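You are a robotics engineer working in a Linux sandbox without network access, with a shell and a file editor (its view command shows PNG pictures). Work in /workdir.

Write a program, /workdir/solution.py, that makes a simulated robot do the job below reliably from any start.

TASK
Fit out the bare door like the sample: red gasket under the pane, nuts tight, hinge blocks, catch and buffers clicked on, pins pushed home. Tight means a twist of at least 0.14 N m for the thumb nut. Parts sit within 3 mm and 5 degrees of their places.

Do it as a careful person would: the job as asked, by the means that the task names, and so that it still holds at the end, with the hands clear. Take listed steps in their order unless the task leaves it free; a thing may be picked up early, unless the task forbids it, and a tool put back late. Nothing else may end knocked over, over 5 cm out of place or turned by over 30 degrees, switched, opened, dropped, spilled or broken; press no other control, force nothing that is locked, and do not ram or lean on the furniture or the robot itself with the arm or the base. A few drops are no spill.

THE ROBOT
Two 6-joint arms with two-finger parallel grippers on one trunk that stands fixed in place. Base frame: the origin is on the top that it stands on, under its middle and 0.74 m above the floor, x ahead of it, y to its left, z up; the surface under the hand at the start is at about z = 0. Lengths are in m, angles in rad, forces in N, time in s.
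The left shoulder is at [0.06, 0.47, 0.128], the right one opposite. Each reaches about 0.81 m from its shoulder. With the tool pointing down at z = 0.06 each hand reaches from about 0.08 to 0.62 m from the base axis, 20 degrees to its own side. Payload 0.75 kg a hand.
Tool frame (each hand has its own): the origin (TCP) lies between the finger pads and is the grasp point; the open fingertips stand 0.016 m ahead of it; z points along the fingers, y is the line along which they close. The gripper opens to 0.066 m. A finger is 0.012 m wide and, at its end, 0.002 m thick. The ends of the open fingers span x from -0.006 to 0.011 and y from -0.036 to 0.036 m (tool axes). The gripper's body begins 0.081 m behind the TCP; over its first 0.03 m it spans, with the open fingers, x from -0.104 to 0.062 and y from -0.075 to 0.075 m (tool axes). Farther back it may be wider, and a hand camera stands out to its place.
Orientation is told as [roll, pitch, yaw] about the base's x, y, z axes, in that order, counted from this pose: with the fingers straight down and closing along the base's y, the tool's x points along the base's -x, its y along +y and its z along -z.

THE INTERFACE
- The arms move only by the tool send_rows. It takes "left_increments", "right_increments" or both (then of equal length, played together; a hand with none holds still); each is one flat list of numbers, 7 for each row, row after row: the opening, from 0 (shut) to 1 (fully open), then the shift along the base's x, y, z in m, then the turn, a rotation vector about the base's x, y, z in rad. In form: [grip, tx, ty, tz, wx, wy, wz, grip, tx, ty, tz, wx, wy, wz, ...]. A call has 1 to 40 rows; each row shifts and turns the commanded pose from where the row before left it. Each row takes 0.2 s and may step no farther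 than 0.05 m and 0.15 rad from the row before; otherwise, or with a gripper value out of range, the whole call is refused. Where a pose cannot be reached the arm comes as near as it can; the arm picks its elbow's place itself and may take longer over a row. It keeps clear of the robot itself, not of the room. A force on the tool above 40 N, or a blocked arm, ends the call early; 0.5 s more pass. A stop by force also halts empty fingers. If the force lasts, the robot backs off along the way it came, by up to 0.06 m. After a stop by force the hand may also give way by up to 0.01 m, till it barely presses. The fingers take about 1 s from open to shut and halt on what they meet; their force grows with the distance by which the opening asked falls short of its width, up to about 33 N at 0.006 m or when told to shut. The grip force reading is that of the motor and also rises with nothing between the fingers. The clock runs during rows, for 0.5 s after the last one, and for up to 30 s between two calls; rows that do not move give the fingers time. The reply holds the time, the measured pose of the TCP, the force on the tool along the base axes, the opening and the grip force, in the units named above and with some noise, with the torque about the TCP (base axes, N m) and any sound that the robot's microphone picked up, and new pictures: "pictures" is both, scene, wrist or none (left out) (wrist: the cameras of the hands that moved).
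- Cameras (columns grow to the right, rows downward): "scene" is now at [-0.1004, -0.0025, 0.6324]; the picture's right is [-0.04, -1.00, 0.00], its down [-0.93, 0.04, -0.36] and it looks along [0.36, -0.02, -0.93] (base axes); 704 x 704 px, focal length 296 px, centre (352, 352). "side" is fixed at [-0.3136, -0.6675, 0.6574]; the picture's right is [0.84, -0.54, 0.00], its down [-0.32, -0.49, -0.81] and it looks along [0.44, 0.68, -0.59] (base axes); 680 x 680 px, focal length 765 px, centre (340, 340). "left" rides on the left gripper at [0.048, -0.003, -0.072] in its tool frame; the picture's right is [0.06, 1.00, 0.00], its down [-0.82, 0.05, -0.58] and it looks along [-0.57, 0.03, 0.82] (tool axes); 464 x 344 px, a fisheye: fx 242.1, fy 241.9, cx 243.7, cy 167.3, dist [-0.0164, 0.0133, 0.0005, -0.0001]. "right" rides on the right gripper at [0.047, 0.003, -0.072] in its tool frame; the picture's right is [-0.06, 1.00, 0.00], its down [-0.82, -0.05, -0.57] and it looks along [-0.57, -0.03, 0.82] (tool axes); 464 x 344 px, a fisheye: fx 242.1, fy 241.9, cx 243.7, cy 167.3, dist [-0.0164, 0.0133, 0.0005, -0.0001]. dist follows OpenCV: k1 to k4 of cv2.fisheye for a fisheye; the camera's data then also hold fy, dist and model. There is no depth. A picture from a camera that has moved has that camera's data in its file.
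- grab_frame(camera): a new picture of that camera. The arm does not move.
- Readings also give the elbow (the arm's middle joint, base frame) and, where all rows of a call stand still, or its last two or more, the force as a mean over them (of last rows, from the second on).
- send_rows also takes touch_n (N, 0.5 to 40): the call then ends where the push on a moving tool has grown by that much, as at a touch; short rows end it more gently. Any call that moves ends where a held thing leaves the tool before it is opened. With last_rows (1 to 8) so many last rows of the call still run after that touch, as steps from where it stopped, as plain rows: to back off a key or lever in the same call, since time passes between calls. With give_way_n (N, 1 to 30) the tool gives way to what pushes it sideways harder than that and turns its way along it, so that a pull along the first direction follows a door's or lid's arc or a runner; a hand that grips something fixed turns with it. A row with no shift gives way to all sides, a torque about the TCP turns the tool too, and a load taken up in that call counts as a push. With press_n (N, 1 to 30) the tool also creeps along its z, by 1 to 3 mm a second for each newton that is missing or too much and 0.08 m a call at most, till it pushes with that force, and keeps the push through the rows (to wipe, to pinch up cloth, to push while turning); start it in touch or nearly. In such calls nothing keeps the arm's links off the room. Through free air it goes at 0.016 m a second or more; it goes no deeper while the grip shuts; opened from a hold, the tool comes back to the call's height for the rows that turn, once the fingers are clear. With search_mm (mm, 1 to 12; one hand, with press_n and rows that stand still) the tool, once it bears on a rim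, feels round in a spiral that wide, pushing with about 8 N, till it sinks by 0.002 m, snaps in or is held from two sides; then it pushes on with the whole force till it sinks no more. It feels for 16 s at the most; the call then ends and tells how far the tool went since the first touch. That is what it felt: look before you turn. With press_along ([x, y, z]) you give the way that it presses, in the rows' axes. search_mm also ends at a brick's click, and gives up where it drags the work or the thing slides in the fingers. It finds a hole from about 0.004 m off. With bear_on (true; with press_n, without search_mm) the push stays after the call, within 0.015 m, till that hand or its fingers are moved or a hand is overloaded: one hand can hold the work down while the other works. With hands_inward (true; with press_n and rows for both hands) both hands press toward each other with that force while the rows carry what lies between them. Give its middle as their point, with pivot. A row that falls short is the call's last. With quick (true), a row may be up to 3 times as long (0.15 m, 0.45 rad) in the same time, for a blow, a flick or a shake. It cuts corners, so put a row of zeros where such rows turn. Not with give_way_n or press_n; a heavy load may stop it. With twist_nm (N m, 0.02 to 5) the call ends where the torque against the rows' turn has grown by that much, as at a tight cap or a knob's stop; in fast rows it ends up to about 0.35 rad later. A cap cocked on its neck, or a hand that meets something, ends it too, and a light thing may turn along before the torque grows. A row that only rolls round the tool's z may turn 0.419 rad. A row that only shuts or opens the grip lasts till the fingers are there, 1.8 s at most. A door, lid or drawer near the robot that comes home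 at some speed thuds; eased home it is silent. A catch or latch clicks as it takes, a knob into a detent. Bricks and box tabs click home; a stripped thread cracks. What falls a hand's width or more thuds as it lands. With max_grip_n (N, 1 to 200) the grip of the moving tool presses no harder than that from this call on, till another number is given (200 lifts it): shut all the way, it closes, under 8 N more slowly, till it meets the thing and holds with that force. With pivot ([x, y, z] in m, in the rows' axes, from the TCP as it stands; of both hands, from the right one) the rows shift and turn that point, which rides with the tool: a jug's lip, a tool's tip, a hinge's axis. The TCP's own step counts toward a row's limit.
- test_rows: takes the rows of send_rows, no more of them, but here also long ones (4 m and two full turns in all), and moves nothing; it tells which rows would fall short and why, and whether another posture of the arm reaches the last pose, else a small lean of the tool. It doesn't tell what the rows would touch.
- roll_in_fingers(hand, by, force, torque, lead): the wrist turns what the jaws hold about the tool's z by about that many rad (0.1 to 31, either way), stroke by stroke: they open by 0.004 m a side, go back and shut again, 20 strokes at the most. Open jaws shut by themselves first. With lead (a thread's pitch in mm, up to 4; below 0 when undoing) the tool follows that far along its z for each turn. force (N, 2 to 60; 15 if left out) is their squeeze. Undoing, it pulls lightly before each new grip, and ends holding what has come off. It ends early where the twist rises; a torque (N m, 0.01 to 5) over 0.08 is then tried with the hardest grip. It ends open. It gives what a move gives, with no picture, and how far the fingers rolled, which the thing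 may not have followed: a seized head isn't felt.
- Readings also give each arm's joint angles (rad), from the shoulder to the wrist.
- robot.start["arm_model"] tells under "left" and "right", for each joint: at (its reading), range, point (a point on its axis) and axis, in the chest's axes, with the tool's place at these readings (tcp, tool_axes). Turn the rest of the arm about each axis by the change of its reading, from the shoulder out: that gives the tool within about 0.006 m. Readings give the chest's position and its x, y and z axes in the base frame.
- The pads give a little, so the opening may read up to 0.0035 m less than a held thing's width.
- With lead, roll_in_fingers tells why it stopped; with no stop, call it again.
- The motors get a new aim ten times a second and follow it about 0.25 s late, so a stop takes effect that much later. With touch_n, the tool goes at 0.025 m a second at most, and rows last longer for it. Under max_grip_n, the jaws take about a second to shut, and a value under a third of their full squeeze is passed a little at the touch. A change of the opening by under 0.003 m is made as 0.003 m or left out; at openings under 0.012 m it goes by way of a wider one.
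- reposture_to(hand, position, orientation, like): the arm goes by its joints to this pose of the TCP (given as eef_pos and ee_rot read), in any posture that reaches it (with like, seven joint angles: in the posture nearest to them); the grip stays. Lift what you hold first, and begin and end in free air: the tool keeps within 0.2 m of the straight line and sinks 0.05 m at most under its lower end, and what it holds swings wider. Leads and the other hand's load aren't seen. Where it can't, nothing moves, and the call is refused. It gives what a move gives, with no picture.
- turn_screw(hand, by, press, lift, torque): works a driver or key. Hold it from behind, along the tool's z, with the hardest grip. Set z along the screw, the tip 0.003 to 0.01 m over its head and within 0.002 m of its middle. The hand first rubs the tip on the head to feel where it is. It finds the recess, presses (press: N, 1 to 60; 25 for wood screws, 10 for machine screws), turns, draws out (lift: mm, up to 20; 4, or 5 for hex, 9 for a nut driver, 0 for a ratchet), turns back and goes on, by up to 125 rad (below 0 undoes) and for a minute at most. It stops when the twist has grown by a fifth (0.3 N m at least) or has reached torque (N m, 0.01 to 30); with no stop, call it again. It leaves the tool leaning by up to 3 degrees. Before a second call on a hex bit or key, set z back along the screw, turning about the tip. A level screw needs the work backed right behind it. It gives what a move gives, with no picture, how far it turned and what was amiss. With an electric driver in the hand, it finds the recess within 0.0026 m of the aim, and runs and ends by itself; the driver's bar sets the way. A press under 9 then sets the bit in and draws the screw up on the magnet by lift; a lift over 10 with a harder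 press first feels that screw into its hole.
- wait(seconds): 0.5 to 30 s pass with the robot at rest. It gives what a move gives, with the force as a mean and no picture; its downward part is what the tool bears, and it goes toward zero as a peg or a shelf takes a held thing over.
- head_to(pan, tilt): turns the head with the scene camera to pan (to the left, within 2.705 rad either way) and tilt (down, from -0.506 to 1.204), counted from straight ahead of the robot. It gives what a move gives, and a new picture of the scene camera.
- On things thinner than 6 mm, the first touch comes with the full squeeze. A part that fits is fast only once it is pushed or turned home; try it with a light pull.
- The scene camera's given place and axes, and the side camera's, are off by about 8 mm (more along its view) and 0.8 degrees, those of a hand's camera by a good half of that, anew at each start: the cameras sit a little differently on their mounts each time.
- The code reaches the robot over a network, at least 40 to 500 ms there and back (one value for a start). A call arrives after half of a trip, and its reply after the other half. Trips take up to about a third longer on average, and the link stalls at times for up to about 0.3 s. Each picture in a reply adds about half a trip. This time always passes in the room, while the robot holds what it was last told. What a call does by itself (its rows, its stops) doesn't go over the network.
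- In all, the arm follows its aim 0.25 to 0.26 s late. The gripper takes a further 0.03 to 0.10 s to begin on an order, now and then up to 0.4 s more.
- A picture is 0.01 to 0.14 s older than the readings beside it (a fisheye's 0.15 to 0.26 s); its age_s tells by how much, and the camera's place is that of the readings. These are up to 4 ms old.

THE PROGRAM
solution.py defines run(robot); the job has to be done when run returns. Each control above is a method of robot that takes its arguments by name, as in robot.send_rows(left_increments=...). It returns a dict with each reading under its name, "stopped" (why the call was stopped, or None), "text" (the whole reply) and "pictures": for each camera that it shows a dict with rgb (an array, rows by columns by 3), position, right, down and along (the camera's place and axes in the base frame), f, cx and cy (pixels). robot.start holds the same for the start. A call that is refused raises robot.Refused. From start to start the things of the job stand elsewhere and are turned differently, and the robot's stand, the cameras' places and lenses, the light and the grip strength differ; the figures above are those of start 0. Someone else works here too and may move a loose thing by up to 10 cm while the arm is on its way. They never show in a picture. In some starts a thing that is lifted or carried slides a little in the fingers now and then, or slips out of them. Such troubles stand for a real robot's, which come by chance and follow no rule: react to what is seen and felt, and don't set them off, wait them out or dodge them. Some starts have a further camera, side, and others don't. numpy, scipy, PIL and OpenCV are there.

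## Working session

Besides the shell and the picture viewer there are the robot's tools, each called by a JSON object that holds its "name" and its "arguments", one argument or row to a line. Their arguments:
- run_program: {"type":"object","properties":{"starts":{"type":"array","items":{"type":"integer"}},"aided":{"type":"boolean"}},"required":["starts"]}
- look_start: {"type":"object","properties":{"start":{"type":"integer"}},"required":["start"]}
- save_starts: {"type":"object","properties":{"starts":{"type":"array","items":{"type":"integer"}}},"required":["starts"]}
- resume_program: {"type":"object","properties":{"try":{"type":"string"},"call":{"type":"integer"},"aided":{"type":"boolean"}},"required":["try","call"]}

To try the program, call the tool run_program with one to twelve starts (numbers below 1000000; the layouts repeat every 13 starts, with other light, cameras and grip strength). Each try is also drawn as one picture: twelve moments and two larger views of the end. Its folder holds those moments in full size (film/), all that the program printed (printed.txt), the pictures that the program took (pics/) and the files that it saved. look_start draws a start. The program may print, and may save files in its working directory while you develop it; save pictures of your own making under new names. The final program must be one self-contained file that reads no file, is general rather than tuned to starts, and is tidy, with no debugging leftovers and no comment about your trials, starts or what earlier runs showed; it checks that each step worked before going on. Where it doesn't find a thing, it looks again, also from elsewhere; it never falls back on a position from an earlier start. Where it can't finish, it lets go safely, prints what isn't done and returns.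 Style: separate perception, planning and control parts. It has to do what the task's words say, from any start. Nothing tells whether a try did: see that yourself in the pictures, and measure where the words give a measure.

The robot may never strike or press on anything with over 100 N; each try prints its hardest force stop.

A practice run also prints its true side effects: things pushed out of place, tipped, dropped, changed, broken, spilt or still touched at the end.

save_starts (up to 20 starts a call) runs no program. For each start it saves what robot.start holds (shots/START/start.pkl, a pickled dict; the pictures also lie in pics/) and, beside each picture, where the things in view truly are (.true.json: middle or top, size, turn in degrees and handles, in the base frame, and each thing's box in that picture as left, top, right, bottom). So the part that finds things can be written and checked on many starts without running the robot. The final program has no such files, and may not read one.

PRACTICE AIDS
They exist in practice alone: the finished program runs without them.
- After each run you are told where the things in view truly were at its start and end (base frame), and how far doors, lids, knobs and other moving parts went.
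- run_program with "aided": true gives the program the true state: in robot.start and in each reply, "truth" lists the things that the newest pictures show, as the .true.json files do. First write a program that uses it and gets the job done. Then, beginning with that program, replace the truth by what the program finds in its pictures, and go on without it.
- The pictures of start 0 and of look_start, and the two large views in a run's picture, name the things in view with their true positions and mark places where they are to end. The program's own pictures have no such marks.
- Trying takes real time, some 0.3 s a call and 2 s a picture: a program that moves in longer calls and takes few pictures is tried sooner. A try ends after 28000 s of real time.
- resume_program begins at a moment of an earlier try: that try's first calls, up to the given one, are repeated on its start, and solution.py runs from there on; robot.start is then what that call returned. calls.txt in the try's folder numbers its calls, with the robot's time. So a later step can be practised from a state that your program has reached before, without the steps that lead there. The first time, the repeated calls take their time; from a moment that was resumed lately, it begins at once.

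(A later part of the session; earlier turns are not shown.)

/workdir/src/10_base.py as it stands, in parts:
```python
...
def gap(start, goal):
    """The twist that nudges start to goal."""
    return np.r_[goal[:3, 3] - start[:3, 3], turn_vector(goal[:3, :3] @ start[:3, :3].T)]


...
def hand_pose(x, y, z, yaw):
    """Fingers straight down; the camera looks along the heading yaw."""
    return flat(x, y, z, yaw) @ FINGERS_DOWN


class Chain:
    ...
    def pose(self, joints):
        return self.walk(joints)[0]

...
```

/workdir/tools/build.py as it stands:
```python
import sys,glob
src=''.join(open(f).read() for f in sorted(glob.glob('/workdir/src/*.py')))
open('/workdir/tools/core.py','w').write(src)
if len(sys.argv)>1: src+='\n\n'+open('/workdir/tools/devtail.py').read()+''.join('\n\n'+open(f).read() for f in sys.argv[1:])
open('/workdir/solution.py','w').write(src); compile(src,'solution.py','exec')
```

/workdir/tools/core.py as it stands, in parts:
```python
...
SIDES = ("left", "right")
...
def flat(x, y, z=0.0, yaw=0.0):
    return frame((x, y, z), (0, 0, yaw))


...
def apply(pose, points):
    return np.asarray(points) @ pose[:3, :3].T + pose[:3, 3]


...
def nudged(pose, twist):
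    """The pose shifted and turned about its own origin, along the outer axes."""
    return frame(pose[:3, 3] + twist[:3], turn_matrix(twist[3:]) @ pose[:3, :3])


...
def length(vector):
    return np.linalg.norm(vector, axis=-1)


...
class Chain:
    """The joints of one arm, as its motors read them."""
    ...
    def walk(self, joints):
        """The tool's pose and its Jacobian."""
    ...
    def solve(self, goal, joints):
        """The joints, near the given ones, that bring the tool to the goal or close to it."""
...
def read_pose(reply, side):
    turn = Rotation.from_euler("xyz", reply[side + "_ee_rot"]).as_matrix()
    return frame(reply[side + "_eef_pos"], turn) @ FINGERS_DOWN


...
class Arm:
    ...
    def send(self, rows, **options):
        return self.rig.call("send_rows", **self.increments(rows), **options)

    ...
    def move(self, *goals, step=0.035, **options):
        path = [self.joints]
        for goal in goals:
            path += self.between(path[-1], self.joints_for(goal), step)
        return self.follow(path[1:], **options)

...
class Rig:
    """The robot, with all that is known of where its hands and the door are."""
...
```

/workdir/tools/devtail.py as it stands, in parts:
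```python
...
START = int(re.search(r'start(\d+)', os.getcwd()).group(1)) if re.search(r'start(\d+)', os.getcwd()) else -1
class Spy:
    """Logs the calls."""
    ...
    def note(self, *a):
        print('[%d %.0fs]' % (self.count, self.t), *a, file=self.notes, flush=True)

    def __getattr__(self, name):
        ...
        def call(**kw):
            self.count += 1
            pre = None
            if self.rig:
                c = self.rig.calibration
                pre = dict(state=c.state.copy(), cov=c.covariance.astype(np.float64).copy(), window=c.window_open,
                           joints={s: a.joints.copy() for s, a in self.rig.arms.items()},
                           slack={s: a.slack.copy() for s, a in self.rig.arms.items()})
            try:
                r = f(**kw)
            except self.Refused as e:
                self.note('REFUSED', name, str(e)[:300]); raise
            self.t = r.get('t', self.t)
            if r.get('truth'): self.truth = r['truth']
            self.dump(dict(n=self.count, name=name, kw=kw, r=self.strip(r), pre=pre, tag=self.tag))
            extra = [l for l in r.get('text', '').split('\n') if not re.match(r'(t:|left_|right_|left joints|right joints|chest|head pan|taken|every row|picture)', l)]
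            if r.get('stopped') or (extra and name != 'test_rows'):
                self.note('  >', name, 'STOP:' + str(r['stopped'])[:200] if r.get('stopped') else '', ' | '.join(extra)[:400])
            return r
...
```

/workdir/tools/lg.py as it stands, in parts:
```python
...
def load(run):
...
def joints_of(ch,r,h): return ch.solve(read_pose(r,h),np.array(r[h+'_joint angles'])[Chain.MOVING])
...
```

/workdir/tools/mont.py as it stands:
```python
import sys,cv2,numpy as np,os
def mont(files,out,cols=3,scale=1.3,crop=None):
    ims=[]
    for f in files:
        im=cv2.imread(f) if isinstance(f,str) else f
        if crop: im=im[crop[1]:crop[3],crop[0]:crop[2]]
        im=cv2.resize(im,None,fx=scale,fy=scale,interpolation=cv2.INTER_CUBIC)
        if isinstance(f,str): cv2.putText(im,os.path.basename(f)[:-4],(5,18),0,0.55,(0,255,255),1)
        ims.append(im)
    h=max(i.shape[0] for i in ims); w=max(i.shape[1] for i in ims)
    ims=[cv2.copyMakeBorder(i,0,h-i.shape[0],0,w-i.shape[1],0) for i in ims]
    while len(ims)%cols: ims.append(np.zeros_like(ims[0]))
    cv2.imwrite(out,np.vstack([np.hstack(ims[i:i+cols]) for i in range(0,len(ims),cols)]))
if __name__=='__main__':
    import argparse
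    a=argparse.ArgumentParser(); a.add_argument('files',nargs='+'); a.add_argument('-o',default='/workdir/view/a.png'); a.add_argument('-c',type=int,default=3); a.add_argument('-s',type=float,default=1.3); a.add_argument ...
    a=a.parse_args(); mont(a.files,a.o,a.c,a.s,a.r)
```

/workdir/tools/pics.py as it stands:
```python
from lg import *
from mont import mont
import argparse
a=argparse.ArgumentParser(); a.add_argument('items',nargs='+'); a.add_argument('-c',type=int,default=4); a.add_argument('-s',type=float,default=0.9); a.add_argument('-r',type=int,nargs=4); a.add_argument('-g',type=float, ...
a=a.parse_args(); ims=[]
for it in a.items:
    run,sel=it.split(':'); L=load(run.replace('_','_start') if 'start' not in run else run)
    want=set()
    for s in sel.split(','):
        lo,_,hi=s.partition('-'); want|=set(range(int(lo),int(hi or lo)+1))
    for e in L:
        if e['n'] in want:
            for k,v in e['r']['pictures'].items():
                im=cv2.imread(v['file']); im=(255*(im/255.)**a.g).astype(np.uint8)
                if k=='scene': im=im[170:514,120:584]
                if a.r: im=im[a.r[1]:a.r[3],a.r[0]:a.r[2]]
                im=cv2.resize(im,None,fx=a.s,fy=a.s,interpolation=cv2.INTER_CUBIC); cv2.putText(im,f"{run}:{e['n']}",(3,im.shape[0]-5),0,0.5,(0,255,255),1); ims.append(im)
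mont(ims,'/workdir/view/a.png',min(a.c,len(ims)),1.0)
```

```bash
cd /workdir; sed -i 's/head pan|taken|every row|picture)/head pan|taken|every row|picture|stops so far)/' tools/devtail.py; for s in 2 4 5 7; do echo "=== $s"; grep -v "     aim" runs/006_start$s/notes.txt | grep -v "send_rows  stops so far: [0-9]*, the hardest at [0-9]* N *$" | cut -c1-260 | tail -24; done; ./py - <<'E'
from lg import *
L=load('006_start0')
for e in L:
    if e['name']=='roll_in_fingers': print(e['kw']); print(e['r']['text'])
E
```

```text
=== 2
[40 99s]   aimed      miss [  0.0   0.4 -12.5 -11.6   2.6  -5.4] F [-0.7  3.7  1.2] w 32.6
[41 100s]   dipped     miss [  0.5  -1.0  -8.3 -20.9  -1.0  -5.3] F [-1.7  5.6  1.7] w 32.6
[42 101s]   down       miss [ 0.7 -0.0 -3.3  1.7  0.4  5.2] F [ 1.9 -8.2 -0.5] w 32.6
[43 102s]   down       miss [ 0.5  0.1 -3.3  4.1  2.2  2.1] F [-2.0  2.7 12.0] w 32.6
[46 110s]   after: door NONE [ 0.0  0.0  0.0  0.0  0.0  0.0]
[47 114s] NOT SPOTTED pane
[48 116s] NOT SPOTTED glazing bar
[49 118s] NOT SPOTTED glazing bar
[55 127s] thumb nut look1 sur 0 share 1.00 [ 9  8  8  9  8  8  8  8]
[57 130s] thumb nut look2 sur 1 share 1.00 [  8   7   8   8   9   8   8  10] [-0.6 -0.3  0.0  0.0  0.0 -0.0]
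[61 134s]   grasp miss [-0.3 -0.7 -1.2 -7.2 -4.2 -4.6]
[62 135s]   width 18.9 force 24.3 miss [-0.2 -0.3 -0.4 -4.2 -5.5 -4.6]
[63 137s]   held [ 0.3 -0.1  0.4  6.9 -0.8  4.6] sur 1 share 1.00 [  3   0   7   9   0   1   8  10] [-0.5  0.1 -0.3 -4.9 -0.9 -0.0] w 18.9
[65 139s]   door NONE [ 0.0  0.0  0.0  0.0  0.0  0.0]
[65 139s]   door again NONE [ 0.0  0.0  0.0  0.0  0.0  0.0]
[66 141s]   door NONE [ 0.0  0.0  0.0  0.0  0.0  0.0]
[66 141s]   door again NONE [ 0.0  0.0  0.0  0.0  0.0  0.0]
[66 141s]   held sur 0 share 0.95 [  4   0   6   8   0   1   8  10] [-0.0 -0.1  0.1 -1.9 -3.9 -0.0]
[76 149s]   aimed      miss [ -0.1  -0.1 -15.7  -7.2   3.7   3.9] F [ 0.5  1.6 -1.1] w 18.9
[77 150s]   dipped     miss [-0.6  0.1 -7.8  0.7  4.4  3.2] F [ 0.0  0.4  1.6] w 18.9
[78 151s]   dipped     miss [-0.3  0.6 -4.7  7.2  1.7  3.2] F [-0.4 -0.8  1.0] w 18.9
[80 190s]   > roll_in_fingers STOP:the grip shut on nothing fingers rolled: 2.443 | strokes: 2 | stopped: the grip shut on nothing
[80 190s]   rolled     miss [  -1.0    0.5   -2.1   13.8   -5.7 -681.5] F [-0.4 -0.5  1.0] w 0.0
[83 194s]   after: door NONE [ 0.0  0.0  0.0  0.0  0.0  0.0]
=== 4
[80 146s]   press 6    miss [ 0.1  0.3 -1.3  5.5 -3.8 11.0] F [ 1.0  0.1  7.8] w 14.1
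[81 148s]   press 12   miss [ 0.0 -0.1 -1.1  3.3 -5.4 11.1] F [ 0.5 -2.4 12.5] w 13.9
[82 151s]   > send_rows  heard: snap
[82 151s]   press 20   miss [-0.2 -0.3  1.6 -2.6 -4.8 13.2] F [ 0.2 -4.3 20.1] w 14.1
[83 153s]   press 30   miss [-0.6 -1.5  4.3 -5.6 -4.3 12.3] F [-1.2 -6.8 32.7] w 14.1
[86 157s]   after: door sur 0 share 0.99 [ 66  66  25  25  16  16  46  46] [-0.5 -0.2  0.0  0.0  0.0  2.0]
[87 161s] catch look1 sur 1 share 1.00 [ 51  25  20   0  51   0  20  25]
[89 163s] catch look2 sur 1 share 0.89 [  0  36  24  20   0  45  20  25] [ 0.0  0.1  0.0  0.0  0.0 -4.4]
[97 170s]   grasp miss [  0.7  -0.5  -0.8   1.1 -12.6   2.8]
[98 171s]   width 35.0 force 23.1 miss [  1.0  -0.0   0.1   5.8 -14.3   2.8]
[99 173s]   held [ -1.0   0.4  -0.1 -10.6 -11.2  -2.8] NONE  w 35.0
[101 176s]   door sur 2 share 0.84 [  33   34   46  113    0    0   40    0] [ 0.0 -1.2 -0.5  0.4  0.7  0.2]
[102 178s]   door sur 1 share 0.95 [  21   21   49  124    0    0   39   20] [ 0.1 -0.6 -0.1  0.1  0.1 -0.3]
[102 178s]   held sur 1 share 0.40 [  0   9   0   0   0  37   0   0] [-0.7 -0.0 -0.4  1.1  1.6  2.5]
[112 185s]   aimed      miss [ -0.1  -1.7 -15.9  -5.7   0.6  -2.1] F [-0.2  6.1 -1.8] w 35.0
[113 187s]   dipped     miss [-0.7 -1.0 -7.5  4.6  2.4 -2.1] F [ 0.1 -1.3  1.6] w 35.0
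[114 188s]   dipped     miss [-0.7 -0.8 -7.0  6.7  3.2 -3.1] F [ 0.1 -3.2 12.0] w 35.0
[115 190s]   press 6    miss [-0.7 -0.9 -6.8  6.7  3.2 -3.1] F [ 0.3 -3.3  7.8] w 35.0
[116 193s]   press 12   miss [-0.7 -0.9 -6.8  6.7  3.2 -3.1] F [-0.3 -3.0 12.5] w 35.0
[117 196s]   press 20   miss [-0.9 -1.1 -6.6  0.6  2.9 -2.1] F [ 0.1 -9.7 21.5] w 35.0
[118 198s]   press 30   miss [-0.6 -1.0 -2.6 -5.5  1.6 -2.0] F [ -1.5 -12.5  30.2] w 35.2
[120 199s]   > send_rows STOP:stopped in row 1 (right hand): the force on the tool passed its limit at 40 N (the readings are from after the stop); the commanded pose is now the measured one stops so far: 1, the hardest at 40 N | stopped in row 1 (right hand):
[121 201s]   after: door sur 0 share 0.93 [  33   35   55  114    5    0   45   38] [-0.3  0.3  0.0  0.0  0.0  1.0]
[122 205s] NOT SPOTTED pin
=== 5
[72 216s]   > send_rows  the right tool went since the first touch: [-0.0001, 0.0001, -0.0008]
[72 216s]   press 12   miss [ 0.4 -0.9  1.2  3.0 -3.5 12.9] F [ 3.5  6.0  7.7] w 13.9
[73 233s]   > send_rows  the right tool went since the first touch: [-0.0001, -0.0001, -0.001]
[73 233s]   press 20   miss [ 0.1 -0.8  2.2 -2.0 -2.6 11.0] F [ 4.7  6.9  8.1] w 14.0
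[74 250s]   > send_rows  the right tool went since the first touch: [0.0, 0.0, -0.001]
[74 250s]   press 30   miss [ 0.3 -0.8  3.2  0.8 -5.0 27.0] F [ 2.0  7.0  6.1] w 13.9
[77 254s]   after: door sur 1 share 0.95 [ 67  61  25  27  16  16  46  46] [ 0.4  0.1  0.0  0.0  0.0 -1.6]
[78 257s] catch look1 sur 2 share 0.74 [ 21   0  41   0  35   0  20  25]
[80 257s] NO GRASP
[81 260s] pin look1 sur 1 share 0.90 [ 17   0   2   0  17   0   7   0  52   0  13   0  51]
[83 264s] pin look2 sur 8 share 0.89 [ 15   0   0   0  12   4   6   4  49   1  12   2  49] [ 0.2 -0.2  0.0  0.0  0.0  1.4]
[86 268s]   grasp miss [ 0.7  0.2  2.8 -0.9 -2.7  2.3]
[87 269s]   width 4.8 force 25.8 miss [ 0.9  0.2  1.3 -1.1 -0.7  1.2]
[88 271s]   held [ 0.1  0.9 -1.3 -0.7 -1.1 -1.2] sur 6 share 1.00 [  0   0   0   0   0   0   6   1  29   2  12   1  30] [-0.6  0.0  1.9 -0.1 27.9  2.3] w 4.7
[90 277s]   door sur 1 share 1.00 [  0  12  75  64  16   0  20  30] [-0.7  0.3 -0.1  0.3  1.5  0.9]
[91 279s]   door sur 0 share 0.99 [  0  13  74  40  16   0  11  19] [ 0.0  0.2 -0.1 -1.0  0.8  0.3]
[91 279s]   held NONE 
[102 288s]   aimed      miss [-0.2 -0.6 -1.4 -1.6  8.6 -0.9] F [-0.9  0.0 -0.1] w 4.7
[104 290s]   in 5       miss [-1.6 -3.0 -1.9 -9.7  9.0 -2.7] F [ 1.9  7.4 -2.2] w 4.7
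[105 291s]   in 10      miss [ -0.2  -4.0  -3.3 -16.7   3.2  -2.8] F [ 1.9  9.8  0.6] w 4.6
[106 292s]   in 15      miss [ 0.9 -1.9 -1.5 -4.7 -3.9  4.1] F [ 1.7  8.2 -0.2] w 4.6
[107 294s]   in 20      miss [ 0.8  0.2  0.9  1.7 -2.8  2.3] F [ 1.2 10.4 -0.3] w 4.8
[108 294s]   in 25      miss [-0.1  1.8  0.8  5.1  4.8 -4.4] F [ 2.2  8.9 -0.7] w 4.8
[113 300s]   after: door NONE [ 0.0  0.0  0.0  0.0  0.0  0.0]
=== 7
[109 300s]   > send_rows STOP:stopped in row 2 (right hand): it sank and bears again, or is held from two sides; the commanded pose is now the measured one the right tool went since the first touch: [0.0002, 0.0003, -0.0008] | heard: snap | stopped in row 2 (r
[109 300s]   press 6    miss [ 0.2  0.3 -0.4  5.3 -4.3 -7.4] F [-0.4 -5.0 -1.8] w 34.8
[110 317s]   > send_rows  the right tool went since the first touch: [-0.0012, -0.0018, -0.0016]
[110 317s]   press 12   miss [ 1.4  1.4  1.2 -6.7 12.0  7.5] F [  2.3 -11.3   8.8] w 34.8
[111 334s]   > send_rows  the right tool went since the first touch: [-0.0034, 0.0, -0.0016]
[111 334s]   press 20   miss [  4.3   1.6   2.9 -10.6  14.6  39.8] F [ 5.1  4.6  9.5] w 34.9
[112 351s]   > send_rows  the right tool went since the first touch: [0.0, -0.0001, -0.0013]
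[112 351s]   press 30   miss [  4.7   1.2   3.9 -21.0   7.8  31.0] F [ 4.8  5.7  8.5] w 34.9
[115 355s]   after: door sur 11 share 0.96 [  22   24   70  117    9    0   46   37] [ -5.0  -2.7   0.0   0.0   0.0 -17.9]
[116 358s] pin look1 sur 0 share 0.96 [ 17   1   4   0  17   1  10   0  51   1  13   1  51]
[118 362s] pin look2 sur 11 share 0.83 [ 13   0   0   0   5   4   6   4  49   2  12   0  49] [ 0.3 -0.6  0.0  0.0  0.0 -3.0]
[129 372s]   grasp miss [ 0.3  0.3 -1.7  4.1 -2.3  4.0]
[130 373s]   width 4.7 force 32.9 miss [ 0.0  0.2 -1.7  4.1 -2.3  4.0]
[131 375s]   held [ 0.2  0.1  1.7 -3.1  3.6 -4.0] sur 3 share 1.00 [  0   0   0   0   0   0   6   0  30   2  12   2  30] [-0.7 -0.2  1.2 -0.3 17.7 -1.1] w 4.6
[133 382s]   door sur 2 share 1.00 [  1  14  71  60  16   0  17  25] [-0.3  0.9 -0.0  2.2  0.5  3.5]
[134 383s]   door sur 1 share 0.98 [  0  15  69  44  16   0  10  16] [-0.2  0.1 -0.1  0.9  0.4  1.3]
[134 383s]   held NONE 
[145 392s]   aimed      miss [ 0.3  0.2 -0.5 -6.8 -6.7 -3.7] F [-3.1 -5.6 -0.5] w 4.7
[147 393s]   in 5       miss [  0.1  -3.0  -1.7 -11.2   4.7   5.1] F [ 2.8  7.7 -2.5] w 4.7
[148 395s]   in 10      miss [-0.5  0.0 -0.6  8.1  0.7 -3.2] F [ 0.7  3.2 -1.9] w 4.7
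[149 396s]   in 15      miss [ 0.6 -0.6 -0.2 -7.6 -3.7 -2.2] F [ 2.9  8.9 -1.9] w 4.7
[150 397s]   in 20      miss [  2.1  -3.7  -1.2 -11.2  -0.1  -5.7] F [ 2.5 11.7 -1.3] w 4.7
[151 398s]   in 25      miss [ 4.7 -3.4 -1.6 -9.5  2.2 -6.2] F [ 2.0 11.3 -0.4] w 4.7
[156 404s]   after: door sur 11 share 1.00 [  69   36  124   47   16    0    2    7] [  0.7  -3.9   0.0   0.0   0.0 -37.8]
{'hand': 'right', 'by': 12.6, 'lead': 0.8, 'torque': 0.2, 'force': 20}
t: 345.7
left_eef_pos: [0.2923, 0.6213, 0.212]
left_ee_rot: [0.033, -0.016, 0.452]
left_contact_force: [-0.8, 0.8, -0.1]
left_mean force: [0.17, 0.3, -0.09]
left_ft_torque: [0.03, 0.0, 0.0]
left_grip_width: 0.0278
left_grip_force: 0.0
left_joint angles: [-0.555, -0.279, 0.0, 1.92, -0.031, 1.484, -0.099]
left_elbow: [0.0379, 0.4572, 0.4328]
right_eef_pos: [0.1745, -0.0624, 0.0377]
right_ee_rot: [0.021, -0.023, -0.274]
right_contact_force: [0.2, -0.3, 0.6]
right_mean force: [-0.21, 0.18, 0.84]
right_ft_torque: [-0.02, 0.0, -0.05]
right_grip_width: 0.0
right_grip_force: 10.0
right_joint angles: [1.307, 0.356, 0.0, 1.744, -0.026, 1.023, 1.593]
right_elbow: [0.1019, -0.3149, 0.389]
chest position: [0.0, 0.0, 0.128]
chest axes: [[1.0, 0.0, 0.0], [0.0, 1.0, 0.0], [0.0, 0.0, 1.0]]
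head pan, tilt: [-0.044, 1.201]
stops so far: 1, the hardest at 40 N
fingers rolled: 4.363
strokes: 4
stopped: the grip shut on nothing
```

```bash
cd /workdir; ./py tools/pics.py 006_0:150-186 -s 0.8 -c 4; cat py
```

```text
#!/bin/bash
PYTHONPATH=/workdir/tools:$PYTHONPATH exec python3 "$@"
```

View /workdir/view/a.png

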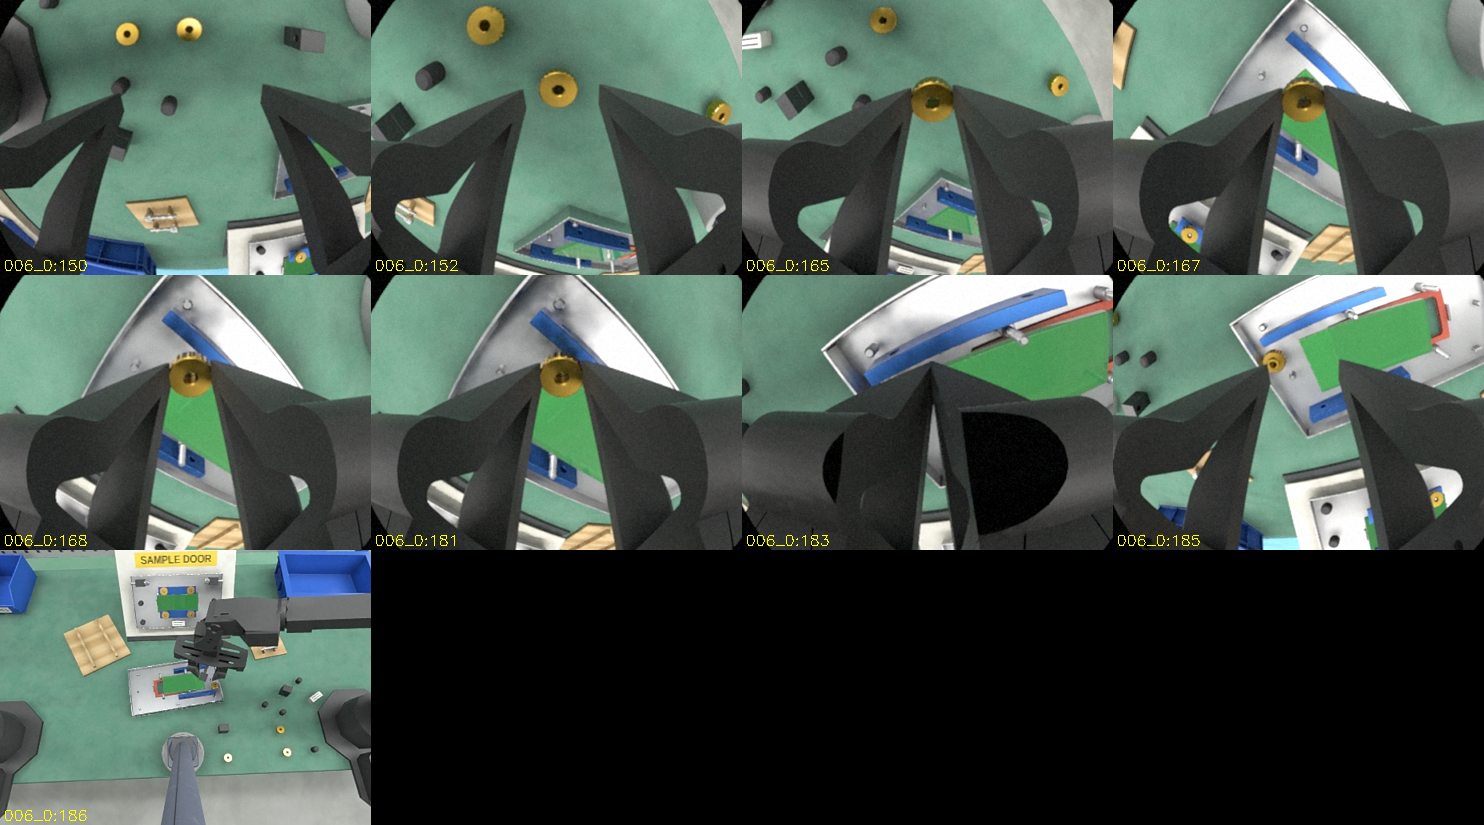

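```bash
cd /workdir; for s in 0 1 2 4 5 7; do d=runs/006_start$s; echo $d $(stat -c %y $d/pics/000_scene.png | cut -c12-19) $(stat -c %y $d/notes.txt | cut -c12-19) $(tail -1 $d/calls.txt | cut -c1-80); done; ls runs/006_start0; cat runs/006_start5/printed.txt | tail; ./py tools/pics.py 006_5:81-114 -s 0.8 -c 4
```

```text
runs/006_start0 00:00:00 16:38:59 186 349.9 s grab_frame
runs/006_start1 00:00:00 16:37:52 156 278.9 s grab_frame
runs/006_start2 00:00:00 16:36:11 84 193.8 s grab_frame
runs/006_start4 00:00:00 16:36:31 123 204.8 s grab_frame
runs/006_start5 00:00:00 16:38:40 114 300.8 s grab_frame
runs/006_start7 00:00:00 16:40:58 157 404.1 s grab_frame
calls.txt
film
film.png
log.pkl
notes.txt
pics
printed.txt
solution.py
```

View /workdir/view/a.png

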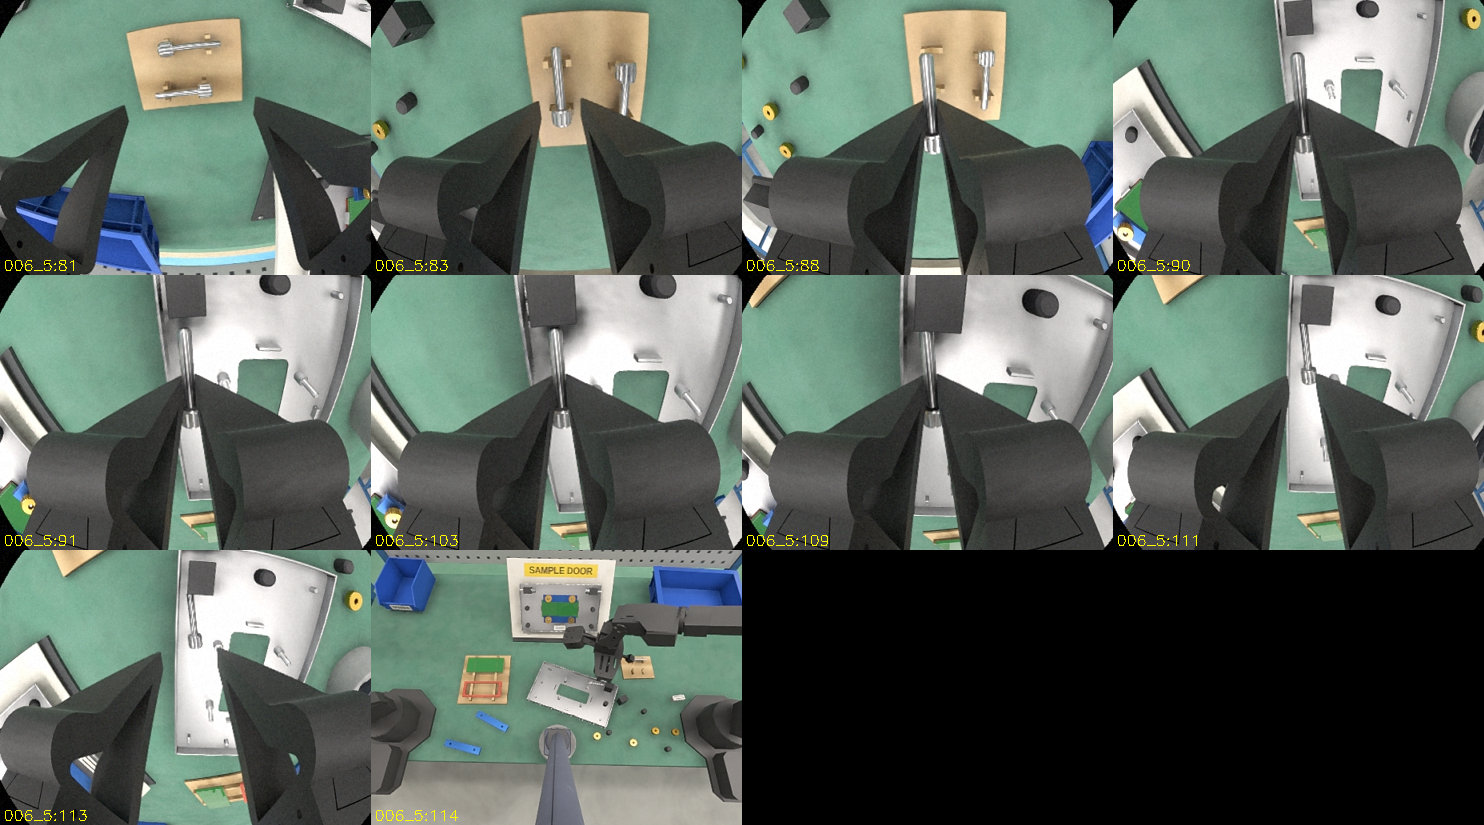

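```bash
cd /workdir; cat > /tmp/t7.py <<'E'
from lg import *
rows={'left':[], 'right':[]}
for run in ['006_start0','006_start1','006_start2','006_start4','006_start5','006_start7','005_start0','005_start1','005_start2','005_start3']:
    L=load(run); st=L[0]['r']
    for h in SIDES:
        ch=Chain(st,h); cmd=read_pose(st,h); valid=True; seg=0
        for e in L[1:]:
            if e['name'] not in('send_rows',): 
                if e['name']=='roll_in_fingers': valid=False
                continue
            kw=e['kw']; inc=kw.get(h+'_increments')
            if inc is None: continue
            R=np.array(inc).reshape(-1,7)
            if kw.get('press_n') or e['r']['stopped'] or 'out of reach' in e['r']['text']: valid=False
            for r in R: cmd=nudged(cmd,r[1:])
            if not valid: continue
            q=joints_of(ch,e['r'],h); qc=ch.solve(cmd,q); J=ch.walk(q)[1]
            w=np.r_[e['r'][h+'_contact_force'],e['r'][h+'_ft_torque']]
            rows[h].append(np.r_[qc-q,J.T@w,q,hash(run)%1000])
for h in SIDES:
    A=np.array(rows[h]); print(h,len(A))
    for j in range(6):
        # per-run offsets
        runs=np.unique(A[:,-1]); X=np.c_[A[:,6+j],np.sin(A[:,13]),np.cos(A[:,13]+A[:,14]),(A[:,-1:]==runs)]
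        c,*_=np.linalg.lstsq(X,A[:,j],rcond=None); res=A[:,j]-X@c
        X0=np.c_[A[:,6+j],np.ones(len(A))]; c0,*_=np.linalg.lstsq(X0,A[:,j],rcond=None)
        print(j,'std d %.1f'%(A[:,j].std()*1e3),'tau std %.2f'%A[:,6+j].std(),'compl mrad/Nm %.1f'%(c[0]*1e3),'res %.1f'%(res.std()*1e3),'| simple',c0*1e3,'res %.1f'%((A[:,j]-X0@c0).std()*1e3), c[1:]*1e3)
E
./py /tmp/t7.py
cat > /tmp/t8.py <<'E'
import pickle,json,glob,numpy as np
from core import *
np.set_printoptions(precision=2,suppress=True,linewidth=200)
for s in range(13):
    T=json.load(open(glob.glob(f'shots/{s}/pics/*scene.true.json')[0]))
    T=T if isinstance(T,list) else T.get('things',T)
    d=[t for t in T if 'door' in t['name'] and 'bare' in t['name']][0]
    D=flat(d['centre'][0],d['centre'][1],0,np.radians(d['yaw']))
    if D[0,1]<0: D=D@flat(0,0,0,np.pi)
    P=apply(D,[[.036,.031,0],[.036,-.031,0],[-.036,.031,0],[-.036,-.031,0],[0,-.057,0],[.098,.052,0],[.104,-.052,0],[-.098,.052,0],[-.104,-.052,0],[0,.031,0]])
    print(s,np.array(d['centre'][:2]),d['yaw'],'R',length(P[:,:2]-[.06,-.47]),'L',length(P[:,:2]-[.06,.47]),'catch',P[4,:2])
E
./py /tmp/t8.py
```

```text
left 250
0 std d 10.0 tau std 0.28 compl mrad/Nm -4.8 res 9.5 | simple [-5.0  3.9] res 9.9 [ 7.6 -2.2  3.6  2.9 -7.0  0.2  3.3 -5.2  0.6  2.5  3.0 -3.8]
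1 std d 18.4 tau std 2.60 compl mrad/Nm -5.4 res 10.1 | simple [-4.8  5.1] res 13.6 [-16.1 -48.2  -7.7  -8.5  -5.9  -9.5  -4.8 -13.5  -8.7  -5.1 -17.8  -4.9]
2 std d 14.6 tau std 2.29 compl mrad/Nm -3.3 res 9.0 | simple [-3.0 -2.3] res 12.9 [-11.0  10.7   3.2   9.6   1.1  -3.3   8.4   1.4  -7.2  14.2  11.7   0.7]
3 std d 17.9 tau std 0.20 compl mrad/Nm -21.8 res 15.4 | simple [-18.5  -8.7] res 17.5 [-17.5  -4.8  -9.5  -5.5   7.6  -0.9 -12.4   7.8   1.2  -6.3 -15.5   6.5]
4 std d 19.5 tau std 0.88 compl mrad/Nm -6.0 res 12.2 | simple [ -6.8 -10.8] res 18.6 [ 16.4  10.3  -6.0 -18.2  -2.7   2.7 -17.2  -8.1   3.7 -25.7 -19.8  -2.4]
5 std d 19.0 tau std 0.08 compl mrad/Nm -13.0 res 17.7 | simple [-20.5  10.0] res 18.9 [ 12.0  -5.8   5.9   1.5  -7.6   1.0   4.2 -10.2   0.5   1.2  11.2  -4.4]
right 304
0 std d 8.2 tau std 0.25 compl mrad/Nm -10.2 res 6.9 | simple [-10.6   0.3] res 7.8 [-2.8 -3.0  3.0  4.5 -4.8 -2.5  2.9  3.7 -3.2  3.0  2.0 -4.7]
1 std d 16.4 tau std 0.72 compl mrad/Nm -6.8 res 11.8 | simple [-10.3   2.4] res 14.6 [-17.0 -30.1   4.0 -11.4 -10.6  -7.8   7.5 -10.7  -4.9  -5.8   2.9  -5.6]
2 std d 14.0 tau std 1.23 compl mrad/Nm -4.5 res 10.0 | simple [-4.8 -4.5] res 12.7 [-9.3 16.9  6.9 17.6 -3.2  2.0  2.4  6.7 -7.8  1.2  2.5 11.8]
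3 std d 13.3 tau std 0.12 compl mrad/Nm -3.9 res 11.2 | simple [-4.4 -2.7] res 13.3 [  6.8   3.1 -10.1 -17.0   2.8   3.8  -3.0  -5.4  -3.0 -10.1  -7.9   6.4]
4 std d 14.1 tau std 0.82 compl mrad/Nm 1.5 res 11.4 | simple [ 2.0 -8.0] res 14.0 [  7.5  -0.6 -18.5 -19.9  -1.2  -3.2 -12.3  -8.2   0.9  -5.6 -13.9 -21.9]
5 std d 11.8 tau std 0.06 compl mrad/Nm -6.6 res 10.0 | simple [-7.3  0.7] res 11.8 [-4.7 -9.7  6.3  7.4 -7.2 -6.6  1.5  1.8 -7.0  3.5  2.6 -9.9]
0 [ 0.21 -0.03] -96.0 R [0.44 0.42 0.51 0.49 0.46 0.39 0.35 0.57 0.56 0.47] L [0.57 0.54 0.5  0.48 0.5  0.63 0.6  0.46 0.4  0.53] catch [ 0.15 -0.02]
1 [0.19 0.07] -111.0 R [0.52 0.53 0.59 0.6  0.57 0.46 0.47 0.66 0.67 0.56] L [0.46 0.43 0.41 0.37 0.38 0.53 0.48 0.39 0.31 0.44] catch [0.14 0.1 ]
2 [0.18 0.02] -70.0 R [0.49 0.46 0.55 0.52 0.47 0.46 0.39 0.61 0.57 0.52] L [0.5  0.51 0.43 0.43 0.47 0.56 0.58 0.37 0.37 0.46] catch [ 0.12 -0.  ]
3 [0.18 0.09] -100.0 R [0.54 0.54 0.62 0.61 0.58 0.49 0.47 0.68 0.68 0.58] L [0.44 0.42 0.38 0.35 0.37 0.51 0.47 0.35 0.28 0.41] catch [0.13 0.1 ]
4 [0.15 0.06] -98.0 R [0.5  0.5  0.57 0.57 0.53 0.44 0.43 0.63 0.64 0.53] L [0.47 0.45 0.4  0.38 0.41 0.54 0.51 0.36 0.31 0.44] catch [0.09 0.06]
5 [ 0.16 -0.03] -102.0 R [0.42 0.42 0.49 0.49 0.46 0.36 0.35 0.56 0.56 0.46] L [0.55 0.53 0.49 0.46 0.49 0.62 0.59 0.44 0.39 0.52] catch [ 0.1  -0.01]
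6 [0.2  0.06] -112.0 R [0.51 0.52 0.58 0.59 0.56 0.45 0.46 0.64 0.66 0.54] L [0.48 0.44 0.43 0.39 0.4  0.54 0.49 0.41 0.32 0.45] catch [0.15 0.08]
7 [0.22 0.05] -79.0 R [0.53 0.5  0.59 0.57 0.52 0.49 0.43 0.66 0.62 0.56] L [0.49 0.48 0.42 0.41 0.44 0.55 0.54 0.36 0.34 0.45] catch [0.16 0.04]
8 [0.2  0.03] -122.0 R [0.48 0.5  0.55 0.57 0.54 0.41 0.44 0.61 0.64 0.51] L [0.51 0.46 0.46 0.41 0.42 0.56 0.5  0.45 0.36 0.48] catch [0.15 0.06]
9 [0.19 0.03] -82.0 R [0.5  0.47 0.56 0.54 0.5  0.45 0.4  0.63 0.6  0.53] L [0.5  0.49 0.43 0.42 0.46 0.57 0.56 0.38 0.35 0.47] catch [0.14 0.02]
10 [0.18 0.04] -115.0 R [0.49 0.5  0.56 0.57 0.54 0.42 0.44 0.62 0.64 0.52] L [0.49 0.45 0.44 0.4  0.41 0.55 0.5  0.42 0.33 0.46] catch [0.13 0.07]
11 [0.17 0.04] -73.0 R [0.51 0.48 0.57 0.54 0.5  0.47 0.41 0.63 0.6  0.54] L [0.48 0.48 0.41 0.41 0.45 0.54 0.55 0.34 0.35 0.44] catch [0.11 0.02]
12 [0.2  0.05] -94.0 R [0.51 0.5  0.58 0.57 0.53 0.46 0.43 0.64 0.63 0.54] L [0.49 0.47 0.42 0.4  0.43 0.55 0.53 0.38 0.33 0.46] catch [0.14 0.05]
```

```bash
cd /workdir; cat > /tmp/t9.py <<'E'
from lg import *
run,h=sys.argv[1:3]
L=load(run); st=L[0]['r']
ch=Chain(st,h); cmd=read_pose(st,h)
for e in L[1:int(sys.argv[3])]:
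    if e['name']!='send_rows': continue
    kw=e['kw']; inc=kw.get(h+'_increments')
    if inc is None: continue
    R=np.array(inc).reshape(-1,7)
    for r in R: cmd=nudged(cmd,r[1:])
    q=joints_of(ch,e['r'],h); qc=ch.solve(cmd,q); J=ch.walk(q)[1]
    w=np.r_[e['r'][h+'_contact_force'],e['r'][h+'_ft_torque']]
    print('%3d %2d'%(e['n'],len(R)),'q',np.round(q,1),'d',(qc-q)*1e3,'tau',J.T@w, 'P' if kw.get('press_n') else '')
E
./py /tmp/t9.py 006_start4 right 62
```

```text
  2 13 q [-0.6 -0.3  1.9 -0.0  1.5 -0.1] d [  1.9  -1.9  12.1 -15.8 -13.1   0.8] tau [-0.1 -0.2 -1.6  0.1 -0.9  0.1] 
  4 23 q [ 1.4  0.5  1.2  0.0  1.5  1.4] d [ 1.2  2.8 -8.2 15.3 -3.0 -3.3] tau [ 0.1  0.4  1.4  0.0  1.1 -0.0] 
  5 15 q [ 1.4  0.5  1.3  0.0  1.4 -0.0] d [ -1.3   4.8   6.4 -15.3  -9.2   4.1] tau [ 0.2 -1.2 -1.2  0.1 -0.3  0.0] 
  6 14 q [ 1.4  0.5  1.2 -0.0  1.4 -1.4] d [ 13.6 -19.4  32.9 -17.1 -47.8   0.5] tau [-0.3  0.6  2.1 -0.0  1.4  0.1] 
  7 37 q [ 1.4  0.4  1.5 -0.0  1.3  2.7] d [-14.6 -33.0  36.9  22.0 -48.4 -14.8] tau [ 0.4  0.4 -1.6  0.1 -1.3 -0.1] 
  8 13 q [ 1.3  0.4  1.5  0.0  1.2  1.3] d [-10.6 -14.6   7.6  10.9  -6.9 -19.0] tau [-0.1 -0.5 -2.2  0.0 -1.3  0.0] 
  9  8 q [ 1.4  0.5  1.3 -0.0  1.3  0.7] d [  3.5  12.6 -19.1   1.2   2.7 -11.4] tau [-0.1  0.4  2.1  0.0  1.5  0.1] 
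 10 23 q [-0.6 -0.3  1.9  0.0  1.5 -0.1] d [  7.1  -2.2  17.0 -16.8 -16.2   8.8] tau [-0.1 -0.2 -1.3  0.0 -0.8  0.1] 
 18 18 q [ 1.0  0.4  1.4  0.0  1.3  0.9] d [ -4.4  15.3 -21.9   3.1   7.3  -5.9] tau [ 0.1  0.8  2.2 -0.0  1.2 -0.1] 
 20 18 q [ 1.0  0.4  1.6 -0.0  1.2 -0.6] d [ 10.2   6.2  10.2 -24.1 -14.8  10.3] tau [-0.3 -0.6 -0.2 -0.1  0.2  0.0] 
 21  2 q [ 1.0  0.4  1.6 -0.0  1.1 -0.6] d [  8.9   1.7  17.8 -19.7 -27.9  16.0] tau [-0.2 -1.2 -0.9 -0.1 -0.0 -0.1] 
 22  1 q [ 1.0  0.4  1.6 -0.0  1.1 -0.6] d [ -1.3 -20.8  17.0 -20.0 -28.1   5.2] tau [-0.1  0.0 -1.5 -0.0 -1.0  0.1] 
 23  1 q [ 1.0  0.4  1.6 -0.0  1.1 -0.6] d [  0.6 -19.6  14.8 -21.1 -20.5   8.7] tau [ 0.1  0.5 -1.1  0.1 -1.0  0.0] 
 24  1 q [ 1.0  0.4  1.6 -0.0  1.1 -0.6] d [  0.4 -19.3  12.3 -17.9 -14.8  10.9] tau [ 0.1  0.2 -1.8  0.0 -1.3  0.1] 
 25  1 q [ 1.0  0.4  1.6 -0.0  1.1 -0.6] d [  0.5 -19.4  11.3 -18.6 -16.2  18.5] tau [ 0.7  0.1 -2.0  0.2 -1.5 -0.1] 
 26  1 q [ 1.0  0.4  1.6 -0.0  1.1 -0.6] d [  0.7 -18.3   9.9 -22.8 -22.2  19.0] tau [-0.1  0.7 -0.3 -0.1 -0.6 -0.0] 
 27  1 q [ 1.0  0.4  1.6 -0.0  1.1 -0.6] d [  1.2 -17.6   9.6 -22.5 -18.8  19.4] tau [ 0.2  0.2 -1.6  0.0 -1.1 -0.1] 
 28  1 q [ 1.0  0.4  1.6 -0.0  1.1 -0.6] d [  2.1 -18.0   9.8 -26.3 -18.5  20.7] tau [-0.4  0.4 -0.5 -0.2 -0.5 -0.0] 
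 29  1 q [ 1.0  0.4  1.6 -0.0  1.1 -0.6] d [  1.3 -17.5  10.2 -26.1 -24.7  17.6] tau [ 0.6  0.4 -0.3  0.2 -0.4 -0.1] 
 30  1 q [ 1.0  0.4  1.6 -0.0  1.1 -0.6] d [  1.5 -17.7  10.9 -25.8 -22.6  11.3] tau [ 0.4  0.5 -0.7  0.2 -0.7  0.1] 
 31  2 q [ 1.0  0.5  1.6 -0.0  1.1 -0.6] d [  1.6   3.7   7.6 -22.4 -19.6  11.7] tau [ 0.1 -0.8  0.1  0.1  0.3  0.1] 
 32  1 q [ 1.0  0.5  1.6 -0.0  1.1 -0.6] d [  2.3   4.0   6.7 -22.4 -19.0  12.4] tau [ 0.5 -0.9 -0.1  0.2  0.3 -0.0] 
 33  6 q [ 1.0  0.4  1.5 -0.0  1.3 -0.6] d [  1.9 -26.5   1.5 -23.1 -12.6  10.8] tau [ 0.4  1.3  0.7  0.2 -0.2  0.0] 
 35  6 q [ 1.3  0.4  1.5 -0.0  1.3 -0.2] d [ 10.7 -22.6   2.1 -18.7 -14.5  14.9] tau [-0.1  1.3  0.7 -0.0 -0.1 -0.0] 
 36  4 q [ 1.3  0.4  1.6 -0.0  1.2 -0.2] d [  1.9   4.3  11.7 -14.5 -16.7   9.9] tau [ 0.7 -0.6 -0.3  0.3  0.1  0.0] 
 37  1 q [ 1.3  0.4  1.6 -0.0  1.1 -0.2] d [ 12.5   3.1  11.6 -15.0 -18.2  17.4] tau [-0.3 -0.9 -0.5 -0.2  0.1 -0.1] 
 38  1 q [ 1.3  0.4  1.6  0.0  1.1 -0.2] d [ 12.3   3.3   7.4 -19.1 -15.7  10.2] tau [-0.3 -0.3  0.0 -0.2  0.2  0.0] 
 39  1 q [ 1.3  0.4  1.6  0.0  1.1 -0.2] d [ 12.8   3.5   6.7 -27.1 -15.2  12.2] tau [-0.2 -0.3  0.0  0.0  0.2  0.1] 
 40  1 q [ 1.3  0.4  1.6 -0.0  1.1 -0.2] d [ 12.5   3.1   7.4 -25.4 -15.4  12.5] tau [-0.5 -0.6  0.1 -0.1  0.3  0.1] 
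 41  1 q [ 1.3  0.4  1.6 -0.0  1.1 -0.2] d [ 12.0   1.9   6.7 -16.6 -14.2  23.1] tau [ 0.2 -0.1  0.8 -0.0  0.6 -0.1] 
 42  1 q [ 1.3  0.4  1.6 -0.0  1.1 -0.2] d [ 12.3   1.8   6.1 -18.0 -12.7  18.9] tau [-0.1 -0.1  0.7 -0.2  0.5 -0.1] 
 43  2 q [ 1.3  0.4  1.6  0.0  1.1 -0.2] d [ 11.8   6.3   7.8 -19.2 -11.0  17.0] tau [ 0.1 -0.9 -0.8 -0.0 -0.1 -0.0] 
 44  3 q [ 1.3  0.4  1.6 -0.0  1.1 -0.2] d [ 11.9  14.4  11.0 -17.8 -12.6  16.4] tau [-0.3 -0.7 -0.2 -0.1  0.3 -0.0] 
 45 10 q [ 1.3  0.5  1.6 -0.0  1.1 -0.2] d [ 12.3   8.1  12.4 -17.7 -12.8  15.6] tau [-0.4 -3.6 -1.7 -0.2  0.3 -0.0] P
 46 10 q [ 1.3  0.4  1.6 -0.0  1.1 -0.2] d [ 12.2   9.0  10.2 -17.7  -7.4  14.5] tau [-0.5 -5.4 -2.5 -0.3  0.6 -0.0] P
 47 10 q [ 1.3  0.5  1.6 -0.0  1.1 -0.2] d [ 13.1   8.6   7.2 -17.8  -3.0  15.5] tau [-0.7 -8.4 -3.7 -0.4  1.2  0.0] P
 48 10 q [ 1.3  0.5  1.6 -0.0  1.1 -0.2] d [ 12.5   4.5  -8.3 -17.8  35.0  16.0] tau [ -0.5 -13.1  -4.5  -0.3   2.6  -0.1] P
 50  1 q [ 1.3  0.5  1.6  0.0  1.1 -0.2] d [  4.8  -7.4 -12.7 -21.4  46.5  13.0] tau [ 0.4 -9.8 -3.8 -0.2  1.5  0.1] 
 51  9 q [ 1.3  0.4  1.6 -0.0  1.3 -0.2] d [  3.4 -46.5 -63.6 -19.4  75.3   9.5] tau [ 0.3  1.3  0.7  0.1 -0.1 -0.0] 
 56 16 q [ 1.4 -0.3  2.3 -0.0  1.2  1.4] d [ -8.4 -32.8 -62.7  14.0  98.5 -16.5] tau [ 0.1 -0.0 -1.4  0.1 -1.0 -0.0] 
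 58 11 q [ 1.5 -0.1  2.4 -0.0  0.9  0.7] d [  4.3 -39.7 -45.9   0.7 103.0  -9.5] tau [-0.3 -0.7 -1.1 -0.1 -0.2  0.1] 
 59  2 q [ 1.5 -0.1  2.4 -0.0  0.9  0.6] d [ -5.1 -48.0 -33.4   1.4  94.7  -8.3] tau [-0.1 -0.4 -0.4 -0.0  0.0  0.0] 
 60  1 q [ 1.5 -0.1  2.4  0.0  0.8  0.6] d [ -2.8 -63.8 -35.6  -7.2  98.9   1.8] tau [ 0.2 -0.2 -1.5  0.0 -0.8 -0.0] 
 61  1 q [ 1.5 -0.1  2.4 -0.0  0.8  0.6] d [ -3.2 -60.8 -39.3  -6.6 104.3  -1.4] tau [ 0.2 -0.1 -1.2  0.2 -0.6  0.0] 
```

```bash
cd /workdir; cat > exp/e3.py <<'E'
def run(robot):
    spy=Spy(robot); rig=Rig(spy); spy.rig=rig; note=spy.note
    side=('right','right','left','left')[START%4]; arm=rig.arms[side]; sg=1 if side=='left' else -1
    def offs(*path,still=2,**kw):
        base=arm.base; poses=[arm.chain.pose(base+o) for o in (arm.off,)+path]; arm.off=path[-1]
        r=arm.send([gap(a,b) for a,b in zip(poses,poses[1:])]+[np.zeros(6)]*still,**kw)
        J=arm.chain.walk(arm.joints)[1]; F=np.array(r.get(side+'_mean force',arm.force)); T=np.array(r[side+'_ft_torque'])
        note('off',arm.off*1e3,'dq',(arm.joints-arm.q0)*1e3,'F',F,'T',T*10,'tau',J.T@np.r_[F,T], 'dp',gap(arm.chain.pose(arm.q0),arm.chain.pose(arm.joints))[:3]*1e3)
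        return r
    def to(o,n=2,**kw):
        o=np.array(o)*1e-3; return offs(*[arm.off+(o-arm.off)*(k+1)/n for k in range(n)],**kw)
    spots={0:[(0.24,-0.21),(0.09,-0.0)],1:[(0.24,-0.17)],2:[(0.25,0.40),(0.24,0.17)],3:[(0.05,0.16)]}[START%4]
    spots={0:[(0.24,-0.20)],1:[(0.19,0.05)],2:[(0.17,0.0)],3:[(0.18,0.0)]}[START%4]
    for x,y in spots:
        if START%4: # on the door's floor beside the window
            d=robot.start['truth'][0]; D=flat(d['centre'][0],d['centre'][1],0,np.radians(d['yaw'])); 
            if D[0,1]<0: D=D@flat(0,0,0,np.pi)
            x,y=apply(D,[0.085*(1 if START%4==3 else -1 if START%4==2 else 0.95),-0.02,0])[:2]
        arm.opening=0; arm.move(hand_pose(x,y,0.12,0)); arm.move(hand_pose(x,y,0.035,0),still=2)
        arm.base=arm.joints+arm.slack+arm.SAG; arm.off=np.zeros(6); arm.q0=arm.joints.copy()
        r=length(arm.pose[:2,3]-arm.chain.shoulder[:2]); note('radius',r,arm.joints)
        for k in range(1,16):
            to([0,k*3/r,0,0,0,0],1)
            if arm.force[2]>6: break
        arm.base=arm.base+arm.off; arm.off=np.zeros(6); arm.q0=arm.joints.copy(); note('contact')
        for o in ([0,15,0,0,0,0],[0,15,20,0,0,0],[0,15,40,0,0,0],[0,30,40,0,0,0],[0,30,60,0,0,0],[0,30,60,0,25,0],[0,30,60,0,-25,0],[0,30,60,0,0,0],[0,30,60,25,0,0],[0,30,60,-25,0,0],[0,30,60,0,0,0],
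                  [20,30,60,0,0,0],[-20,30,60,0,0,0],[0,30,60,0,0,0],[0,30,60,0,0,60],[0,30,60,0,0,0],[0,30,30,0,0,0],[0,15,15,0,0,0],[0,0,0,0,0,0],[0,-20,0,0,0,0],[0,-40,0,0,0,0],[0,0,0,0,0,0]): to(o)
        note('press_n'); offs(arm.off,still=10,press_n=20); offs(arm.off,still=3); offs(arm.off,still=7,press_n=1); offs(arm.off,still=3); to([0,-40,0,0,0,0]); to([0,0,0,0,0,0])
        note('press_n give way'); offs(arm.off,still=10,press_n=20,give_way_n=1); offs(arm.off,still=7,press_n=1); to([0,-40,0,0,0,0]); to([0,0,0,0,0,0])
        note('bear_on'); offs(arm.off,still=10,press_n=20,bear_on=True); offs(arm.off,still=3); to([0,-40,0,0,0,0]); to([0,-80,0,0,0,0]); to([0,-120,0,0,0,0])
E
python3 tools/build.py exp/e3.py; ./py tools/pics.py 006_2:18-46 -s 0.8 -c 4
```

```text
(no output)
```

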